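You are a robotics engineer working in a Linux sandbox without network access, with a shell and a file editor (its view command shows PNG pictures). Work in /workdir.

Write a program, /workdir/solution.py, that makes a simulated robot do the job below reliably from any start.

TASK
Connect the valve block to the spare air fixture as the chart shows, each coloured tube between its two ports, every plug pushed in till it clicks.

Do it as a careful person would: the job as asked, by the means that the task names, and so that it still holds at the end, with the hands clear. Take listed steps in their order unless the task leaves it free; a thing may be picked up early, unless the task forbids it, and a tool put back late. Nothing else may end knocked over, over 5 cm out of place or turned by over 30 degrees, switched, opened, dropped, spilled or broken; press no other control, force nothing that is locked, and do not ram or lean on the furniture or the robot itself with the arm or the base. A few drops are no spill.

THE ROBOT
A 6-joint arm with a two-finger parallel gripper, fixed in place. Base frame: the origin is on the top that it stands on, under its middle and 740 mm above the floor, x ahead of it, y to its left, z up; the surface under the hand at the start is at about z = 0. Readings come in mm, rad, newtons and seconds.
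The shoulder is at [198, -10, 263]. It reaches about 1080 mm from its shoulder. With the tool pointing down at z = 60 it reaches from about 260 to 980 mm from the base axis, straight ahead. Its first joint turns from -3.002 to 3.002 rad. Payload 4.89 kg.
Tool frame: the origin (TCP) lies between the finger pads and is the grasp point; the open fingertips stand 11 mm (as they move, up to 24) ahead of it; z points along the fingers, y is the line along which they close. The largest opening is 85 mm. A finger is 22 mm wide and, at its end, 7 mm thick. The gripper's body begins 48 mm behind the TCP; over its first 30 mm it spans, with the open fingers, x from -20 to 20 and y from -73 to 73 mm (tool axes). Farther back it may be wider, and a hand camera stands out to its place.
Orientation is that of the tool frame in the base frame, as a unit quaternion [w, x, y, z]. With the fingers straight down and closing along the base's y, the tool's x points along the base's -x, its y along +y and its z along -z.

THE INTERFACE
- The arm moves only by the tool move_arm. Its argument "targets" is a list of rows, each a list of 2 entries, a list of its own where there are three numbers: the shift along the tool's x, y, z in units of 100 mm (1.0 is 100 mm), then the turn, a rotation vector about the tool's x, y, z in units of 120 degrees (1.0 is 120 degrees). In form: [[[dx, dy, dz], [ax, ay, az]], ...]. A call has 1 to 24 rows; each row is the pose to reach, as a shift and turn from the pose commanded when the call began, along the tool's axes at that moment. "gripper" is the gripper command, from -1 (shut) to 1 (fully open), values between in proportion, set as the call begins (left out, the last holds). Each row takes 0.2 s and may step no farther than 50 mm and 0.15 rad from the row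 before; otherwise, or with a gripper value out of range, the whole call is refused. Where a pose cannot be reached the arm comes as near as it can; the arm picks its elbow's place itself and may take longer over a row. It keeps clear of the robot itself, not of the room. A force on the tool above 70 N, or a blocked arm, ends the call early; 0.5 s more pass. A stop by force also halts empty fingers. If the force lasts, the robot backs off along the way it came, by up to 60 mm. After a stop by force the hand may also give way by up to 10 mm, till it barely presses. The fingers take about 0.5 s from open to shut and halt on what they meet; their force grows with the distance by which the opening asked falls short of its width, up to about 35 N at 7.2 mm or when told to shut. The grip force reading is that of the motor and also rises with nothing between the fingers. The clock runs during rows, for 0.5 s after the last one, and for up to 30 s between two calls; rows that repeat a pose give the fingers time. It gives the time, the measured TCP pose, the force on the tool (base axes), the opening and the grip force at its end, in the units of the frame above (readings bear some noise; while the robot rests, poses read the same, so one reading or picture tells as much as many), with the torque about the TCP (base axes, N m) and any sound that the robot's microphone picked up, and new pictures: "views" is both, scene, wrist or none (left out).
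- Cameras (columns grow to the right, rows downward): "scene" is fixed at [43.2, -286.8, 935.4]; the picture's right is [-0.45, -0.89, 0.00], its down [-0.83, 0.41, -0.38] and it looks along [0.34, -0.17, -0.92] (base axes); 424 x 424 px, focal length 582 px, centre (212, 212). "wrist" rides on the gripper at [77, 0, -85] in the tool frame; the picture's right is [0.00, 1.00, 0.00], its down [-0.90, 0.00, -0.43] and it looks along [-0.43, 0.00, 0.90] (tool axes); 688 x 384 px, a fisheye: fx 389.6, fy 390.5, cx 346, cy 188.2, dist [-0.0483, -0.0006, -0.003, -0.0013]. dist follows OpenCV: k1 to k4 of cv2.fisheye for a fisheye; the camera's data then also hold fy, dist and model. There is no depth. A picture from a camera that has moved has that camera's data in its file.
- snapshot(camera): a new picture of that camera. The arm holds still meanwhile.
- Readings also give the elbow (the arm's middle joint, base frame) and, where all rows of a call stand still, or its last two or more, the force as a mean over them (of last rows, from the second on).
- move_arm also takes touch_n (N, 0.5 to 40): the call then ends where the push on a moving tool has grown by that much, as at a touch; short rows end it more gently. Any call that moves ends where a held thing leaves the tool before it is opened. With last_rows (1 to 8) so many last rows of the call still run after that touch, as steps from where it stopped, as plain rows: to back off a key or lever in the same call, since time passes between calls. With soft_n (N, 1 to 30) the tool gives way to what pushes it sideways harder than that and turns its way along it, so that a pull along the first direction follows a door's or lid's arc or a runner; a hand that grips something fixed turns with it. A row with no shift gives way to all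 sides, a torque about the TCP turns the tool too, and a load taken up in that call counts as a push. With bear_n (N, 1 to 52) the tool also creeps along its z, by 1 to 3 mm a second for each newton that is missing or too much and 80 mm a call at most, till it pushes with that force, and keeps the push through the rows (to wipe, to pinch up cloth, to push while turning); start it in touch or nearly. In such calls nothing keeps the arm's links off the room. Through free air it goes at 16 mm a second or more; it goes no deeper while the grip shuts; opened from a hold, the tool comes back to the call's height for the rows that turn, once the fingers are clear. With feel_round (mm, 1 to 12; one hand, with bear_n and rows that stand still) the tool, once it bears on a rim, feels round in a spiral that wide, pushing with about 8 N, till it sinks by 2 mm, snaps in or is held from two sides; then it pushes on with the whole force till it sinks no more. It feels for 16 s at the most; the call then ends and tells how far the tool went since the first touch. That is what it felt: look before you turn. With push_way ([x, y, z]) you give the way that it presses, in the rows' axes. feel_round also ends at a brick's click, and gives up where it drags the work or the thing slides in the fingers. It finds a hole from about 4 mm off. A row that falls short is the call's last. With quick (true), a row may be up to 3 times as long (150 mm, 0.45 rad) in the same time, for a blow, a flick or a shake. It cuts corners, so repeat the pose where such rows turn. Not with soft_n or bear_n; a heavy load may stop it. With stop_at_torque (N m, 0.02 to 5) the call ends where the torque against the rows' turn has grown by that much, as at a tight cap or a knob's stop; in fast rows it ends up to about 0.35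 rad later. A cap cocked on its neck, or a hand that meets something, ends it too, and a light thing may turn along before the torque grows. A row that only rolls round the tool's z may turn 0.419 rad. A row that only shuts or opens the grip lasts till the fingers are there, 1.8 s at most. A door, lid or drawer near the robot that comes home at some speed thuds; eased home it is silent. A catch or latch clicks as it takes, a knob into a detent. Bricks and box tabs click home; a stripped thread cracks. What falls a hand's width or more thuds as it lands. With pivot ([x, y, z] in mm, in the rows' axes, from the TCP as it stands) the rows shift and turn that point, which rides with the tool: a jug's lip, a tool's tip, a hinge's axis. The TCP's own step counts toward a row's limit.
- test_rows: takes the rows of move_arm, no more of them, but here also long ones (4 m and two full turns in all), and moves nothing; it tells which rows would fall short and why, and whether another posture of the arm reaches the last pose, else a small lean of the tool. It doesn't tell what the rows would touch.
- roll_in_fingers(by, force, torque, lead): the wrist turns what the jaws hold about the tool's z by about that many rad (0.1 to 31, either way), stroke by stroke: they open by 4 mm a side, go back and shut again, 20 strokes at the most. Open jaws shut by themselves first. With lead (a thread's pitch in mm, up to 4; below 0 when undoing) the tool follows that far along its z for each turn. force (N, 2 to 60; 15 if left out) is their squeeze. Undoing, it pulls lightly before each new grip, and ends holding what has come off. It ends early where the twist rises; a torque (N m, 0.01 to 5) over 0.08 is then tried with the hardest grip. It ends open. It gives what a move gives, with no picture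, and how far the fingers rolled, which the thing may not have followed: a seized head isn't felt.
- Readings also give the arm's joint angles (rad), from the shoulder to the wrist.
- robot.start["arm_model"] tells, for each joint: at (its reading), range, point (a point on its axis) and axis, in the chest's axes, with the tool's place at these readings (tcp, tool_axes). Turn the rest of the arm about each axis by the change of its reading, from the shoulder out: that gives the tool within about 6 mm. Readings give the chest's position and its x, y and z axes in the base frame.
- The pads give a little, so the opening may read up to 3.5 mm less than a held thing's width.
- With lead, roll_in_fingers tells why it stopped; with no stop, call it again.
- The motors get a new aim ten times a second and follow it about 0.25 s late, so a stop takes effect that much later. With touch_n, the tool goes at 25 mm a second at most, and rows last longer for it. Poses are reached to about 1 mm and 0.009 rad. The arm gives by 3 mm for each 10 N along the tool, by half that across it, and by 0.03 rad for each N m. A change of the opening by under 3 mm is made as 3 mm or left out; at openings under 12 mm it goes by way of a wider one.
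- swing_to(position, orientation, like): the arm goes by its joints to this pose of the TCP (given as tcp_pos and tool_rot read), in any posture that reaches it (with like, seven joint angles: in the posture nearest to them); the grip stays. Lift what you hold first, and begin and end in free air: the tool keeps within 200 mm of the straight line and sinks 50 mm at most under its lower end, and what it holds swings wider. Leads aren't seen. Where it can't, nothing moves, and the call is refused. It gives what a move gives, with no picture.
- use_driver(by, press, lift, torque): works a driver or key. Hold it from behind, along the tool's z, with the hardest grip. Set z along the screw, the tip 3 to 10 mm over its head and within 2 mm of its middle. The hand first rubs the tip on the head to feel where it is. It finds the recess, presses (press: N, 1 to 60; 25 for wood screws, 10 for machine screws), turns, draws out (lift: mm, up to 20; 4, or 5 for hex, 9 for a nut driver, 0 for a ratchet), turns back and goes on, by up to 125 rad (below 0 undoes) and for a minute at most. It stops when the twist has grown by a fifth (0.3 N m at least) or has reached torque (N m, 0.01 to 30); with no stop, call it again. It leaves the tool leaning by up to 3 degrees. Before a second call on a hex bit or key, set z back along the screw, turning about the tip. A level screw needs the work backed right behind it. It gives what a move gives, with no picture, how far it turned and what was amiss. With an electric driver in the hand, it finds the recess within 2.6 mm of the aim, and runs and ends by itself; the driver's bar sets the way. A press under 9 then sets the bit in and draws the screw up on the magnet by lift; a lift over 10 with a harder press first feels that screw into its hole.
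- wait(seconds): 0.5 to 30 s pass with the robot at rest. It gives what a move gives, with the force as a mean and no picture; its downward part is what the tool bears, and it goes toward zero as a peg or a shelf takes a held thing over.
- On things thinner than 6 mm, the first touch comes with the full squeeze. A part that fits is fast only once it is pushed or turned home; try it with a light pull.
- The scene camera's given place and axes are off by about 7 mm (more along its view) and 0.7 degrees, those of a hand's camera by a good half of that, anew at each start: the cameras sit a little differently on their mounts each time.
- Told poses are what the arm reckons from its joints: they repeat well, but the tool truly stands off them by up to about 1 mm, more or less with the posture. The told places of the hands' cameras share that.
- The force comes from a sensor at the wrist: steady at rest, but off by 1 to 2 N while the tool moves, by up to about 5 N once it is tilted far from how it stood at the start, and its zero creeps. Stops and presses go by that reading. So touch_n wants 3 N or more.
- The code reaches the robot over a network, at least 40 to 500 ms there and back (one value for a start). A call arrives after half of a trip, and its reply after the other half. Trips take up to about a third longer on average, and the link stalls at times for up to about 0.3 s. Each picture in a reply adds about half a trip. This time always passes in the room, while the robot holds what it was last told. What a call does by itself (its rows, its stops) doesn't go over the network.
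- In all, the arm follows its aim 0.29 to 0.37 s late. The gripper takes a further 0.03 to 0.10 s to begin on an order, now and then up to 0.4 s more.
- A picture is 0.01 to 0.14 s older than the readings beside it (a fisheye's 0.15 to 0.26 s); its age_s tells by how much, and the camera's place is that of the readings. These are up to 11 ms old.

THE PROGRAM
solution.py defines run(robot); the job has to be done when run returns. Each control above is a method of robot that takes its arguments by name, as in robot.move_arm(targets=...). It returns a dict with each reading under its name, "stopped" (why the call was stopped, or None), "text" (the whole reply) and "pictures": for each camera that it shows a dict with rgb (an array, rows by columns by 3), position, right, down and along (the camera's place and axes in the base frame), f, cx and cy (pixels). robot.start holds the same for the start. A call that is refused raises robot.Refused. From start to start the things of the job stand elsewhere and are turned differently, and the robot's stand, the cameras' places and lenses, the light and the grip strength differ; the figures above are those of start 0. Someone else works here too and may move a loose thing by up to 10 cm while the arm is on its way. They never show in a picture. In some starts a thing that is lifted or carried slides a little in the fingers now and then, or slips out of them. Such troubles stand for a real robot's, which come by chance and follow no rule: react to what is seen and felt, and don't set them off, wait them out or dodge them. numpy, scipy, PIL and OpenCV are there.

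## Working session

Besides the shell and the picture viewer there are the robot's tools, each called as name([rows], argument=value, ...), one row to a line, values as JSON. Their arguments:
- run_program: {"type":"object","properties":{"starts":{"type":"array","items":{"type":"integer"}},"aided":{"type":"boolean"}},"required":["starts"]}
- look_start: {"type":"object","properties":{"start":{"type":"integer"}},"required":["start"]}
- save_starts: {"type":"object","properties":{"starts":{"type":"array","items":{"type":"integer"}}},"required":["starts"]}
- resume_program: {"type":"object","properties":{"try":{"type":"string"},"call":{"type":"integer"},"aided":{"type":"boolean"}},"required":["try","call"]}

Start 0 reads:
time: 0.0
tcp_pos: [152.6, -561.6, 283.9]
tool_rot: [0.0, 0.0, 1.0, 0.0]
force: [0.0, 0.0, 0.0]
wrist_torque: [0.0, 0.0, 0.0]
finger_gap: 85.3
finger_force: 0.1
joint angles: [-1.644, 0.218, 0.0, 1.751, 1.969, 1.571, -1.644]
elbow: [59.8, -92.1, 678.0]
chest position: [0.1, 0.0, 263.1]
chest axes: [[1.0, 0.0, 0.0], [0.0, 1.0, 0.0], [0.0, 0.0, 1.0]]
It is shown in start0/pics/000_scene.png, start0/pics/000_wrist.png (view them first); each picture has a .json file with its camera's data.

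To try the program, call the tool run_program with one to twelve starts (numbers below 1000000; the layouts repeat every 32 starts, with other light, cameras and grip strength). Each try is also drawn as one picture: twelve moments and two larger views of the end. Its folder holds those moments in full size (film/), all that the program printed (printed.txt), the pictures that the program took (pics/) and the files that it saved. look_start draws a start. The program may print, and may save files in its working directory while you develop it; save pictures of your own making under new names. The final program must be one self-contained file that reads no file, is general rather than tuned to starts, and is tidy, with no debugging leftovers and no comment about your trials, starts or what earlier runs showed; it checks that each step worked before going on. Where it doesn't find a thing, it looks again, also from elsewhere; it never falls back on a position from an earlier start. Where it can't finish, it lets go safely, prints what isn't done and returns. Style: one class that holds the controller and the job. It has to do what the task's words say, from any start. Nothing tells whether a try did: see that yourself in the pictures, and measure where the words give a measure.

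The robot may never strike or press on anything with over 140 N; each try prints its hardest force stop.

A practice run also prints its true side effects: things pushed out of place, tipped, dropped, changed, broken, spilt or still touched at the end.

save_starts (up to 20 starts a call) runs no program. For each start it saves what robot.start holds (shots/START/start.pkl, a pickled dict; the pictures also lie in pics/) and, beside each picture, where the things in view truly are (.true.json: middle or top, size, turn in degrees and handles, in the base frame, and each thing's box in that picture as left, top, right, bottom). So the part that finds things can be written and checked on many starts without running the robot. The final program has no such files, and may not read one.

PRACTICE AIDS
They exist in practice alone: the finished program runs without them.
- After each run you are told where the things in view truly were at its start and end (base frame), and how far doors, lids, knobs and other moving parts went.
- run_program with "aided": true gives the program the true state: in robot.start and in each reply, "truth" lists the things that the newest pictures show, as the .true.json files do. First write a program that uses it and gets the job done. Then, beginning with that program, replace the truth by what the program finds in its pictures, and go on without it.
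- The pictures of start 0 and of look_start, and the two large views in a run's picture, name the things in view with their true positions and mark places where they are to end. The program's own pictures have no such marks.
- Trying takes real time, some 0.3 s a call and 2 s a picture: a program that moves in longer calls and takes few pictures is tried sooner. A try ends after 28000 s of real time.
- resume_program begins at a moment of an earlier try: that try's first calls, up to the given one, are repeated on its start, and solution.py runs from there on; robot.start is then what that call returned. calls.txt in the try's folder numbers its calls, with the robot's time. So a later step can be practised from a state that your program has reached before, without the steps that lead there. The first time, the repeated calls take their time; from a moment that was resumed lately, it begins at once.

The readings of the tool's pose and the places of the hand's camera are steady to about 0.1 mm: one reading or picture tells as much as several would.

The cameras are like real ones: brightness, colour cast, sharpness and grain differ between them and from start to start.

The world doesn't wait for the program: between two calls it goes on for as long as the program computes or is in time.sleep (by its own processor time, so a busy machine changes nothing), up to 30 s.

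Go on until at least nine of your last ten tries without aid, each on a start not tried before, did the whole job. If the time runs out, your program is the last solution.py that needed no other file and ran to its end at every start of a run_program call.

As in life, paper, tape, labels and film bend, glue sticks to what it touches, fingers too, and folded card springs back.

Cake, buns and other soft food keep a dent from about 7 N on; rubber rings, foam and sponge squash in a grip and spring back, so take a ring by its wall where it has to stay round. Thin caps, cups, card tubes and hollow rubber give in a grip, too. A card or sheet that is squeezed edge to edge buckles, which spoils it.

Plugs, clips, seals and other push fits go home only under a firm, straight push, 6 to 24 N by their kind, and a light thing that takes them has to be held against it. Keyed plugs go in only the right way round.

```bash
cd /workdir && ls -laR . | head -50 && cat start0/pics/*.json; nproc; free -g; python3 -c "import numpy, scipy, cv2, PIL; print(numpy.__version__, scipy.__version__, cv2.__version__, PIL.__version__)"; python3 --version
```

```text
.:
total 16
drwxr-xr-x  4 agent agent 4096 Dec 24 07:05 .
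drwxr-xr-x 22 root  root  4096 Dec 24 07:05 ..
drwxr-xr-x  2 agent agent 4096 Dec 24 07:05 pics
drwxr-xr-x  3 agent agent 4096 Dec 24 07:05 start0

./pics:
total 8
drwxr-xr-x 2 agent agent 4096 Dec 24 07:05 .
drwxr-xr-x 4 agent agent 4096 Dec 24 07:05 ..

./start0:
total 12
drwxr-xr-x 3 agent agent 4096 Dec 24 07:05 .
drwxr-xr-x 4 agent agent 4096 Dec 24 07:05 ..
drwxr-xr-x 2 agent agent 4096 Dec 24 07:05 pics

./start0/pics:
total 648
drwxr-xr-x 2 agent agent   4096 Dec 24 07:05 .
drwxr-xr-x 3 agent agent   4096 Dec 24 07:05 ..
-rw-r--r-- 1 agent agent    193 Jan  1  1970 000_scene.json
-rw-r--r-- 1 agent agent 281688 Jan  1  1970 000_scene.png
-rw-r--r-- 1 agent agent    267 Jan  1  1970 000_wrist.json
-rw-r--r-- 1 agent agent 363877 Jan  1  1970 000_wrist.png
{"position": [43.2, -286.8, 935.4], "right": [-0.4462, -0.8949, 0.0], "down": [-0.8274, 0.4125, -0.381], "along": [0.3409, -0.17, -0.9246], "f": 582.5, "cx": 212.0, "cy": 212.0, "age_s": 0.024}{"position": [75.7, -562.5, 367.7], "right": [-0.0004, 1.0, 0.0006], "down": [0.9026, 0.0, 0.4304], "along": [0.4304, 0.0007, -0.9026], "f": 389.6, "cx": 346.0, "cy": 188.2, "fy": 390.5, "dist": [-0.0483, -0.0006, -0.003, -0.0013], "model": "fisheye", "age_s": 0.187}2
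               total        used        free      shared  buff/cache   available
Mem:               3           0           3           0           0           3
Swap:              0           0           0
2.3.5 1.16.1 4.12.0 12.3.0
Python 3.13.15
```

View /workdir/start0/pics/000_scene.png

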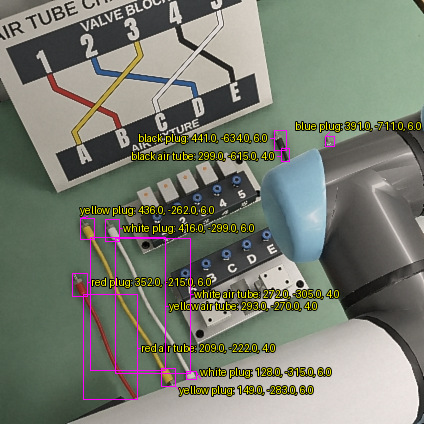

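View /workdir/start0/pics/000_wrist.png

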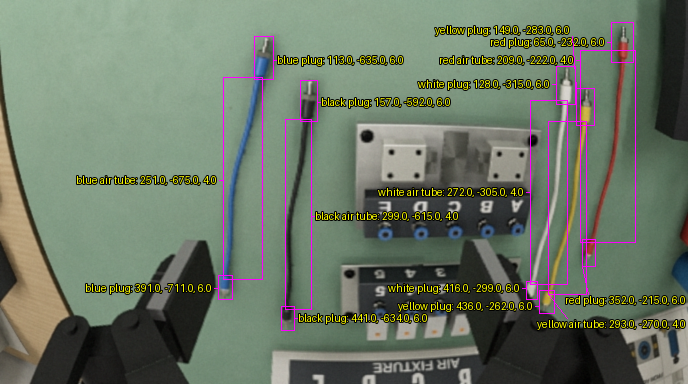

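save_starts(starts=[0,1,2,3,4,5,6,7,8,9,10,11,12,13,14,15,16,17,18,19])

```text
shots/0: start.pkl, pics/000_scene.true.json, pics/000_wrist.true.json
shots/1: start.pkl, pics/000_scene.true.json, pics/000_wrist.true.json
shots/2: start.pkl, pics/000_scene.true.json, pics/000_wrist.true.json
shots/3: start.pkl, pics/000_scene.true.json, pics/000_wrist.true.json
shots/4: start.pkl, pics/000_scene.true.json, pics/000_wrist.true.json
shots/5: start.pkl, pics/000_scene.true.json, pics/000_wrist.true.json
shots/6: start.pkl, pics/000_scene.true.json, pics/000_wrist.true.json
shots/7: start.pkl, pics/000_scene.true.json, pics/000_wrist.true.json
shots/8: start.pkl, pics/000_scene.true.json, pics/000_wrist.true.json
shots/9: start.pkl, pics/000_scene.true.json, pics/000_wrist.true.json
shots/10: start.pkl, pics/000_scene.true.json, pics/000_wrist.true.json
shots/11: start.pkl, pics/000_scene.true.json, pics/000_wrist.true.json
shots/12: start.pkl, pics/000_scene.true.json, pics/000_wrist.true.json
shots/13: start.pkl, pics/000_scene.true.json, pics/000_wrist.true.json
shots/14: start.pkl, pics/000_scene.true.json, pics/000_wrist.true.json
shots/15: start.pkl, pics/000_scene.true.json, pics/000_wrist.true.json
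shots/16: start.pkl, pics/000_scene.true.json, pics/000_wrist.true.json
shots/17: start.pkl, pics/000_scene.true.json, pics/000_wrist.true.json
shots/18: start.pkl, pics/000_scene.true.json, pics/000_wrist.true.json
shots/19: start.pkl, pics/000_scene.true.json, pics/000_wrist.true.json
```

look_start(start=1)

```text
time: 0.0
tcp_pos: [279.9, -399.4, 328.9]
tool_rot: [0.002, -0.001, 1.0, 0.0]
force: [0.0, 0.0, 0.0]
wrist_torque: [0.0, 0.0, 0.0]
finger_gap: 85.0
finger_force: 0.2
joint angles: [-1.367, -0.093, 0.0, 1.962, 1.871, 1.567, -1.37]
elbow: [58.9, 40.1, 686.1]
chest position: [0.1, 0.1, 263.1]
chest axes: [[1.0, 0.0, 0.0], [0.0, 1.0, 0.0], [0.0, 0.0, 1.0]]
pictures: runs/002_start1/pics/000_scene.png, runs/002_start1/pics/000_wrist.png
```

save_starts(starts=[20,21,22,23,24,25,26,27,28,29,30,31])

```text
shots/20: start.pkl, pics/000_scene.true.json, pics/000_wrist.true.json
shots/21: start.pkl, pics/000_scene.true.json, pics/000_wrist.true.json
shots/22: start.pkl, pics/000_scene.true.json, pics/000_wrist.true.json
shots/23: start.pkl, pics/000_scene.true.json, pics/000_wrist.true.json
shots/24: start.pkl, pics/000_scene.true.json, pics/000_wrist.true.json
shots/25: start.pkl, pics/000_scene.true.json, pics/000_wrist.true.json
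shots/26: start.pkl, pics/000_scene.true.json, pics/000_wrist.true.json
shots/27: start.pkl, pics/000_scene.true.json, pics/000_wrist.true.json
shots/28: start.pkl, pics/000_scene.true.json, pics/000_wrist.true.json
shots/29: start.pkl, pics/000_scene.true.json, pics/000_wrist.true.json
shots/30: start.pkl, pics/000_scene.true.json, pics/000_wrist.true.json
shots/31: start.pkl, pics/000_scene.true.json, pics/000_wrist.true.json
```

```bash
cd /workdir && ls -R shots/0 runs; cat shots/0/pics/000_scene.true.json; echo; cat shots/0/pics/000_wrist.true.json; python3 -c "
import pickle
d=pickle.load(open('shots/0/start.pkl','rb'))
for k,v in d.items():
    if k=='pictures':
        for c,p in v.items():
            print(c,{a:(b if a!='rgb' else b.shape) for a,b in p.items()})
    else: print(k,repr(v))
"
```

```text
runs:
002_start1

runs/002_start1:
pics

runs/002_start1/pics:
000_scene.json
000_scene.png
000_wrist.json
000_wrist.png

shots/0:
pics
start.pkl

shots/0/pics:
000_scene.json
000_scene.png
000_scene.true.json
000_wrist.json
000_wrist.png
000_wrist.true.json
{"time_s": 0.0, "things": [{"name": "red air tube", "centre": [209.0, -222.0, 4.0], "corners": [[84.0, -231.0, 6.0], [333.0, -216.0, 6.0], [333.0, -216.0, 6.0], [84.0, -231.0, 6.0]], "top_z": 6.0, "box": [83, 294, 137, 399]}, {"name": "red plug", "centre": [352.0, -215.0, 6.0], "size": [14.0, 12.0, 40.0], "yaw": -87.0, "tilt": 90, "foot_top_z": [0.0, 12.0], "box": [72, 273, 87, 296]}, {"name": "red plug", "centre": [65.0, -232.0, 6.0], "size": [14.0, 12.0, 40.0], "yaw": -87.0, "tilt": 90, "foot_top_z": [0.0, 12.0]}, {"name": "blue air tube", "centre": [251.0, -675.0, 4.0], "corners": [[372.0, -706.0, 6.0], [372.0, -706.0, 6.0], [131.0, -640.0, 6.0], [131.0, -640.0, 6.0]], "top_z": 6.0}, {"name": "blue plug",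 "centre": [391.0, -711.0, 6.0], "size": [14.0, 12.0, 40.0], "yaw": -105.0, "tilt": 90, "foot_top_z": [0.0, 12.0], "box": [325, 136, 334, 146]}, {"name": "blue plug", "centre": [113.0, -635.0, 6.0], "size": [14.0, 12.0, 40.0], "yaw": -105.0, "tilt": 90, "foot_top_z": [0.0, 12.0]}, {"name": "yellow air tube", "centre": [293.0, -270.0, 4.0], "corners": [[168.0, -281.0, 6.0], [417.0, -263.0, 6.0], [417.0, -263.0, 6.0], [168.0, -281.0, 6.0]], "top_z": 6.0, "box": [90, 237, 165, 370]}, {"name": "yellow plug", "centre": [436.0, -262.0, 6.0], "size": [14.0, 12.0, 40.0], "yaw": -86.0, "tilt": 90, "foot_top_z": [0.0, 12.0], "box": [80, 218, 94, 239]}, {"name": "yellow plug", "centre": [149.0, -283.0, 6.0], "size": [14.0, 12.0, 40.0], "yaw": -86.0, "tilt": 90, "foot_top_z": [0.0, 12.0], "box": [161, 368, 175, 386]}, {"name": "black air tube", "centre": [299.0, -615.0, 4.0], "corners": [[423.0, -632.0, 6.0], [423.0, -632.0, 6.0], [175.0, -594.0, 6.0], [175.0, -594.0, 6.0]], "top_z": 6.0, "box": [281, 148, 289, 161]}, {"name": "black plug", "centre": [441.0, -634.0, 6.0], "size": [14.0, 12.0, 40.0], "yaw": -99.0, "tilt": 90, "foot_top_z": [0.0, 12.0], "box": [274, 130, 286, 150]}, {"name": "black plug", "centre": [157.0, -592.0, 6.0], "size": [14.0, 12.0, 40.0], "yaw": -99.0, "tilt": 90, "foot_top_z": [0.0, 12.0]}, {"name": "white air tube", "centre": [272.0, -305.0, 4.0], "corners": [[147.0, -314.0, 6.0], [397.0, -300.0, 6.0], [397.0, -300.0, 6.0], [147.0, -314.0, 6.0]], "top_z": 6.0, "box": [115, 238, 190, 373]}, {"name": "white plug", "centre": [416.0, -299.0, 6.0], "size": [14.0, 12.0, 40.0], "yaw": -87.0, "tilt": 90, "foot_top_z": [0.0, 12.0], "box": [105, 219, 119, 241]}, {"name": "white plug", "centre": [128.0, -315.0, 6.0], "size": [14.0, 12.0, 40.0], "yaw": -87.0, "tilt": 90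, "foot_top_z": [0.0, 12.0], "box": [186, 371, 196, 379]}]}
{"time_s": 0.0, "things": [{"name": "red air tube", "centre": [209.0, -222.0, 4.0], "corners": [[84.0, -231.0, 6.0], [333.0, -216.0, 6.0], [333.0, -216.0, 6.0], [84.0, -231.0, 6.0]], "top_z": 6.0, "box": [580, 50, 635, 242]}, {"name": "red plug", "centre": [352.0, -215.0, 6.0], "size": [14.0, 12.0, 40.0], "yaw": -87.0, "tilt": 90, "foot_top_z": [0.0, 12.0], "box": [582, 239, 595, 266]}, {"name": "red plug", "centre": [65.0, -232.0, 6.0], "size": [14.0, 12.0, 40.0], "yaw": -87.0, "tilt": 90, "foot_top_z": [0.0, 12.0], "box": [611, 22, 633, 62]}, {"name": "blue air tube", "centre": [251.0, -675.0, 4.0], "corners": [[372.0, -706.0, 6.0], [372.0, -706.0, 6.0], [131.0, -640.0, 6.0], [131.0, -640.0, 6.0]], "top_z": 6.0, "box": [223, 77, 262, 279]}, {"name": "blue plug", "centre": [391.0, -711.0, 6.0], "size": [14.0, 12.0, 40.0], "yaw": -105.0, "tilt": 90, "foot_top_z": [0.0, 12.0], "box": [218, 275, 232, 299]}, {"name": "blue plug", "centre": [113.0, -635.0, 6.0], "size": [14.0, 12.0, 40.0], "yaw": -105.0, "tilt": 90, "foot_top_z": [0.0, 12.0], "box": [254, 36, 273, 79]}, {"name": "yellow air tube", "centre": [293.0, -270.0, 4.0], "corners": [[168.0, -281.0, 6.0], [417.0, -263.0, 6.0], [417.0, -263.0, 6.0], [168.0, -281.0, 6.0]], "top_z": 6.0, "box": [548, 121, 586, 294]}, {"name": "yellow plug", "centre": [436.0, -262.0, 6.0], "size": [14.0, 12.0, 40.0], "yaw": -86.0, "tilt": 90, "foot_top_z": [0.0, 12.0], "box": [539, 290, 554, 313]}, {"name": "yellow plug", "centre": [149.0, -283.0, 6.0], "size": [14.0, 12.0, 40.0], "yaw": -86.0, "tilt": 90, "foot_top_z": [0.0, 12.0], "box": [576, 88, 594, 125]}, {"name": "black air tube", "centre": [299.0, -615.0, 4.0], "corners": [[423.0, -632.0, 6.0], [423.0, -632.0, 6.0], [175.0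, -594.0, 6.0], [175.0, -594.0, 6.0]], "top_z": 6.0, "box": [285, 119, 311, 309]}, {"name": "black plug", "centre": [441.0, -634.0, 6.0], "size": [14.0, 12.0, 40.0], "yaw": -99.0, "tilt": 90, "foot_top_z": [0.0, 12.0], "box": [281, 306, 294, 330]}, {"name": "black plug", "centre": [157.0, -592.0, 6.0], "size": [14.0, 12.0, 40.0], "yaw": -99.0, "tilt": 90, "foot_top_z": [0.0, 12.0], "box": [300, 80, 317, 121]}, {"name": "white air tube", "centre": [272.0, -305.0, 4.0], "corners": [[147.0, -314.0, 6.0], [397.0, -300.0, 6.0], [397.0, -300.0, 6.0], [147.0, -314.0, 6.0]], "top_z": 6.0, "box": [530, 100, 567, 284]}, {"name": "white plug", "centre": [416.0, -299.0, 6.0], "size": [14.0, 12.0, 40.0], "yaw": -87.0, "tilt": 90, "foot_top_z": [0.0, 12.0], "box": [526, 281, 537, 299]}, {"name": "white plug", "centre": [128.0, -315.0, 6.0], "size": [14.0, 12.0, 40.0], "yaw": -87.0, "tilt": 90, "foot_top_z": [0.0, 12.0], "box": [556, 66, 575, 104]}]}stopped None
text 'time: 0.0\ntcp_pos: [152.6, -561.6, 283.9]\ntool_rot: [0.0, 0.0, 1.0, 0.0]\nforce: [0.0, 0.0, 0.0]\nwrist_torque: [0.0, 0.0, 0.0]\nfinger_gap: 85.3\nfinger_force: 0.1\njoint angles: [-1.644, 0.218, 0.0, 1.751, 1.969, 1.571, -1.644]\nelbow: [59.8, -92.1, 678.0]\nchest position: [0.1, 0.0, 263.1]\nchest axes: [[1.0, 0.0, 0.0], [0.0, 1.0, 0.0], [0.0, 0.0, 1.0]]'
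time 0.0
tcp_pos [152.6, -561.6, 283.9]
tool_rot [0.0, 0.0, 1.0, 0.0]
force [0.0, 0.0, 0.0]
wrist_torque [0.0, 0.0, 0.0]
finger_gap 85.3
finger_force 0.1
joint angles [-1.644, 0.218, 0.0, 1.751, 1.969, 1.571, -1.644]
elbow [59.8, -92.1, 678.0]
chest position [0.1, 0.0, 263.1]
chest axes [[1.0, 0.0, 0.0], [0.0, 1.0, 0.0], [0.0, 0.0, 1.0]]
scene {'position': array([  43.2, -286.8,  935.4]), 'right': array([-0.4462, -0.8949,  0.    ]), 'down': array([-0.8274,  0.4125, -0.381 ]), 'along': array([ 0.3409, -0.17  , -0.9246]), 'f': 582.5, 'cx': 212.0, 'cy': 212.0, 'age_s': 0.024, 'rgb': (424, 424, 3)}
wrist {'position': array([  75.7, -562.5,  367.7]), 'right': array([-4.e-04,  1.e+00,  6.e-04]), 'down': array([0.9026, 0.    , 0.4304]), 'along': array([ 4.304e-01,  7.000e-04, -9.026e-01]), 'f': 389.6, 'cx': 346.0, 'cy': 188.2, 'fy': 390.5, 'dist': array([-0.0483, -0.0006, -0.003 , -0.0013]), 'model': 'fisheye', 'age_s': 0.187, 'rgb': (384, 688, 3)}
arm_model {'at': [-1.6448, 0.21834, 0.0, 1.75004, 1.96803, 1.57097, -1.64497], 'range': [[-2.96706, 2.96706], [-1.65806, 1.95477], [0.0, 0.0], [0.03491, 2.86234], [-1.15192, 4.76475], [-2.96706, 2.96706], [-3.05433, 3.05433]], 'point': [[60.0, 0.0, 0.0], [197.6, -10.2, 0.0], [197.6, -10.2, 0.0], [60.2, -92.3, 414.9], [33.4, -452.8, 263.2], [160.1, -462.2, 263.2], [152.7, -561.8, 163.2]], 'axis': [[0.0, 0.0, 1.0], [0.9973, -0.074, 0.0], [0.0, 0.0, 0.0], [0.9973, -0.074, 0.0], [-0.9973, 0.074, 0.0], [0.074, 0.9973, 0.0003], [-0.0001, 0.0003, -1.0]], 'slides': [False, False, False, False, False, False, False], 'tcp': [152.7, -561.8, 21.1], 'tool_axes': [[-1.0, -0.0001, 0.0001], [-0.0001, 1.0, 0.0003], [-0.0001, 0.0003, -1.0]]}
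```

```bash
cd /workdir && mkdir -p tmp && cat > tmp/mont.py <<'E'
import pickle, numpy as np, cv2
from PIL import Image
def load(s): return pickle.load(open(f'shots/{s}/start.pkl','rb'))
for g in range(4):
    ims=[]
    for s in range(g*8,g*8+8):
        im=load(s)['pictures']['scene']['rgb'].copy()
        cv2.putText(im,str(s),(5,415),0,0.8,(255,0,255),2)
        ims.append(im)
    Image.fromarray(np.vstack([np.hstack(ims[:4]),np.hstack(ims[4:])])).save(f'tmp/scene{g}.png')
for g in range(4):
    ims=[]
    for s in range(g*8,g*8+8):
        im=load(s)['pictures']['wrist']['rgb'].copy()
        cv2.putText(im,str(s),(5,25),0,0.8,(255,0,255),2)
        ims.append(im)
    Image.fromarray(np.vstack([np.hstack(ims[i:i+2]) for i in range(0,8,2)])).save(f'tmp/wrist{g}.png')
for s in range(32):
    d=load(s); p=d['pictures']
    print(s,d['tcp_pos'],d['tool_rot'],p['scene']['position'],p['scene']['along'],p['scene']['f'],p['scene']['rgb'].shape,p['wrist']['f'],p['wrist']['rgb'].shape, p['wrist'].get('model'))
E
python3 tmp/mont.py
```

```text
0 [152.6, -561.6, 283.9] [0.0, 0.0, 1.0, 0.0] [  43.2 -286.8  935.4] [ 0.3409 -0.17   -0.9246] 582.5 (424, 424, 3) 389.6 (384, 688, 3) fisheye
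1 [279.9, -399.4, 328.9] [0.002, -0.001, 1.0, 0.0] [ -286.6 -1034.    445.7] [ 0.6728  0.6185 -0.4059] 488.2 (424, 424, 3) 389.6 (384, 688, 3) fisheye
2 [336.0, -337.0, 270.1] [0.0, 0.0, 1.0, 0.0] [ -318.5 -1088.3   455.9] [ 0.6642  0.6341 -0.3959] 523.6 (424, 424, 3) 389.6 (384, 688, 3) fisheye
3 [420.0, -328.8, 298.2] [0.001, 0.0, 1.0, 0.0] [  22.6 -608.5 1017.5] [ 0.2687  0.0846 -0.9595] 538.6 (424, 424, 3) 389.6 (384, 688, 3) fisheye
4 [501.6, -217.6, 337.9] [0.001, 0.0, 1.0, -0.001] [  84.  -489.1 1049.2] [ 0.2016 -0.0585 -0.9777] 518.5 (424, 424, 3) 389.6 (384, 688, 3) fisheye
5 [160.7, -436.1, 315.3] [0.001, 0.004, 1.0, 0.001] [  49.1 -617.5  983.1] [ 0.259   0.1077 -0.9599] 500.7 (424, 424, 3) 389.6 (384, 688, 3) fisheye
6 [513.9, -210.1, 269.3] [-0.001, 0.001, 1.0, 0.0] [ 122.3 -761.2 1004.9] [ 0.1702  0.31   -0.9354] 430.5 (424, 424, 3) 389.6 (384, 688, 3) fisheye
7 [446.2, -129.9, 272.4] [0.0, -0.001, 1.0, 0.0] [ -36.9 -530.   996.4] [ 0.3353  0.0601 -0.9402] 480.6 (424, 424, 3) 389.6 (384, 688, 3) fisheye
8 [205.7, -596.7, 329.8] [0.0, 0.0, 1.0, 0.0] [  -74.6 -1118.    648. ] [ 0.3822  0.6388 -0.6677] 435.7 (424, 424, 3) 389.6 (384, 688, 3) fisheye
9 [363.3, -410.1, 271.8] [0.0, 0.0, 1.0, 0.001] [  71.5 -612.1 1053. ] [ 0.2166  0.0824 -0.9728] 522.3 (424, 424, 3) 389.6 (384, 688, 3) fisheye
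10 [-50.0, -558.4, 302.5] [-0.001, 0.0, 1.0, 0.0] [  73.  -743.4  969.7] [ 0.2131  0.2257 -0.9506] 484.8 (424, 424, 3) 389.6 (384, 688, 3) fisheye
11 [286.8, -506.2, 272.3] [0.0, 0.0, 1.0, 0.0] [ -225.  -1217.8  1056.8] [ 0.3986  0.5093 -0.7627] 582.5 (424, 424, 3) 389.6 (384, 688, 3) fisheye
12 [547.0, -120.7, 301.8] [0.0, 0.0, 1.0, -0.001] [  50.7 -664.9 1059.3] [ 0.3021  0.1899 -0.9342] 418.0 (424, 424, 3) 389.6 (384, 688, 3) fisheye
13 [348.7, -316.2, 270.4] [0.0, 0.0, 1.0, 0.0] [ 109.4 -532.9 1044.7] [ 0.1713  0.0551 -0.9837] 508.4 (424, 424, 3) 389.6 (384, 688, 3) fisheye
14 [247.4, -506.1, 332.5] [0.001, 0.002, 1.0, -0.001] [ -288.8 -1209.9   342.2] [ 0.6323  0.7328 -0.2513] 512.4 (424, 424, 3) 389.6 (384, 688, 3) fisheye
15 [469.8, -238.6, 310.2] [0.0, 0.0, 1.0, 0.0] [ 108.9 -332.8  965.7] [ 0.1776 -0.2395 -0.9545] 477.3 (424, 424, 3) 389.6 (384, 688, 3) fisheye
16 [160.6, -609.0, 352.2] [0.0, 0.0, 1.0, 0.0] [ -105.8 -1371.2   922.6] [ 0.3006  0.6786 -0.6701] 582.5 (424, 424, 3) 389.6 (384, 688, 3) fisheye
17 [300.4, -408.8, 346.3] [-0.001, 0.0, 1.0, 0.001] [  19.9 -634.6 1027.8] [ 0.2817  0.1136 -0.9528] 517.0 (424, 424, 3) 389.6 (384, 688, 3) fisheye
18 [182.5, -617.1, 329.2] [0.0, 0.0, 1.0, 0.0] [-154.    72.2  650.4] [ 0.5281 -0.5947 -0.6062] 550.0 (424, 424, 3) 389.6 (384, 688, 3) fisheye
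19 [571.6, -249.1, 342.6] [0.0, 0.0, 1.0, -0.001] [ -128.6 -1279.4   376.4] [ 0.4423  0.8378 -0.32  ] 491.6 (424, 424, 3) 389.6 (384, 688, 3) fisheye
20 [60.1, -579.6, 306.6] [0.0, 0.0, 1.0, 0.0] [ 115.  -792.5  995.2] [ 0.2002  0.2401 -0.9499] 533.7 (424, 424, 3) 389.6 (384, 688, 3) fisheye
21 [445.0, -388.1, 263.0] [0.0, 0.0, 1.0, 0.0] [  -1.8 -674.8  948.2] [ 0.3118  0.1451 -0.939 ] 455.6 (424, 424, 3) 389.6 (384, 688, 3) fisheye
22 [433.9, -95.8, 248.8] [0.0, 0.0, 1.0, 0.0] [ -58.4 -548.6  985. ] [ 0.3554  0.0704 -0.932 ] 438.0 (424, 424, 3) 389.6 (384, 688, 3) fisheye
23 [546.6, -233.0, 342.0] [0.0, 0.0, 1.0, -0.001] [  98.  -501.3 1015. ] [ 0.1849 -0.0324 -0.9822] 494.6 (424, 424, 3) 389.6 (384, 688, 3) fisheye
24 [454.9, -405.0, 284.5] [0.0, 0.0, 1.0, 0.0] [ -45.4 -401.5  967.6] [ 0.335  -0.1686 -0.927 ] 498.2 (424, 424, 3) 389.6 (384, 688, 3) fisheye
25 [623.2, -161.1, 270.8] [0.0, 0.0, 1.0, 0.0] [-140.5 -710.1 1365.2] [ 0.3233  0.1208 -0.9385] 582.5 (424, 424, 3) 389.6 (384, 688, 3) fisheye
26 [174.8, -404.5, 264.2] [0.0, 0.0, 1.0, -0.001] [-130.1   72.4  681.6] [ 0.4467 -0.551  -0.7049] 582.5 (424, 424, 3) 389.6 (384, 688, 3) fisheye
27 [470.3, -162.7, 347.5] [0.001, 0.0, 1.0, 0.0] [ -175.  -1148.5   321.5] [ 0.5461  0.804  -0.2351] 457.4 (424, 424, 3) 389.6 (384, 688, 3) fisheye
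28 [558.8, -325.4, 260.7] [0.0, 0.0, 1.0, 0.0] [ -226.2 -1085.1   473.3] [ 0.5791  0.6915 -0.4317] 486.4 (424, 424, 3) 389.6 (384, 688, 3) fisheye
29 [364.0, -293.7, 340.8] [0.001, -0.002, 1.0, -0.002] [ -84.9 -467.1  977.8] [ 0.3889 -0.0376 -0.9205] 554.2 (424, 424, 3) 389.6 (384, 688, 3) fisheye
30 [91.0, -474.6, 343.4] [-0.001, -0.001, 1.0, 0.0] [ -177.3 -1073.6   585.4] [ 0.5177  0.6421 -0.5654] 492.2 (424, 424, 3) 389.6 (384, 688, 3) fisheye
31 [-47.0, -557.8, 309.8] [-0.001, -0.003, 1.0, 0.001] [  98.6 -553.  1040.9] [ 0.2227  0.0196 -0.9747] 573.1 (424, 424, 3) 389.6 (384, 688, 3) fisheye
```

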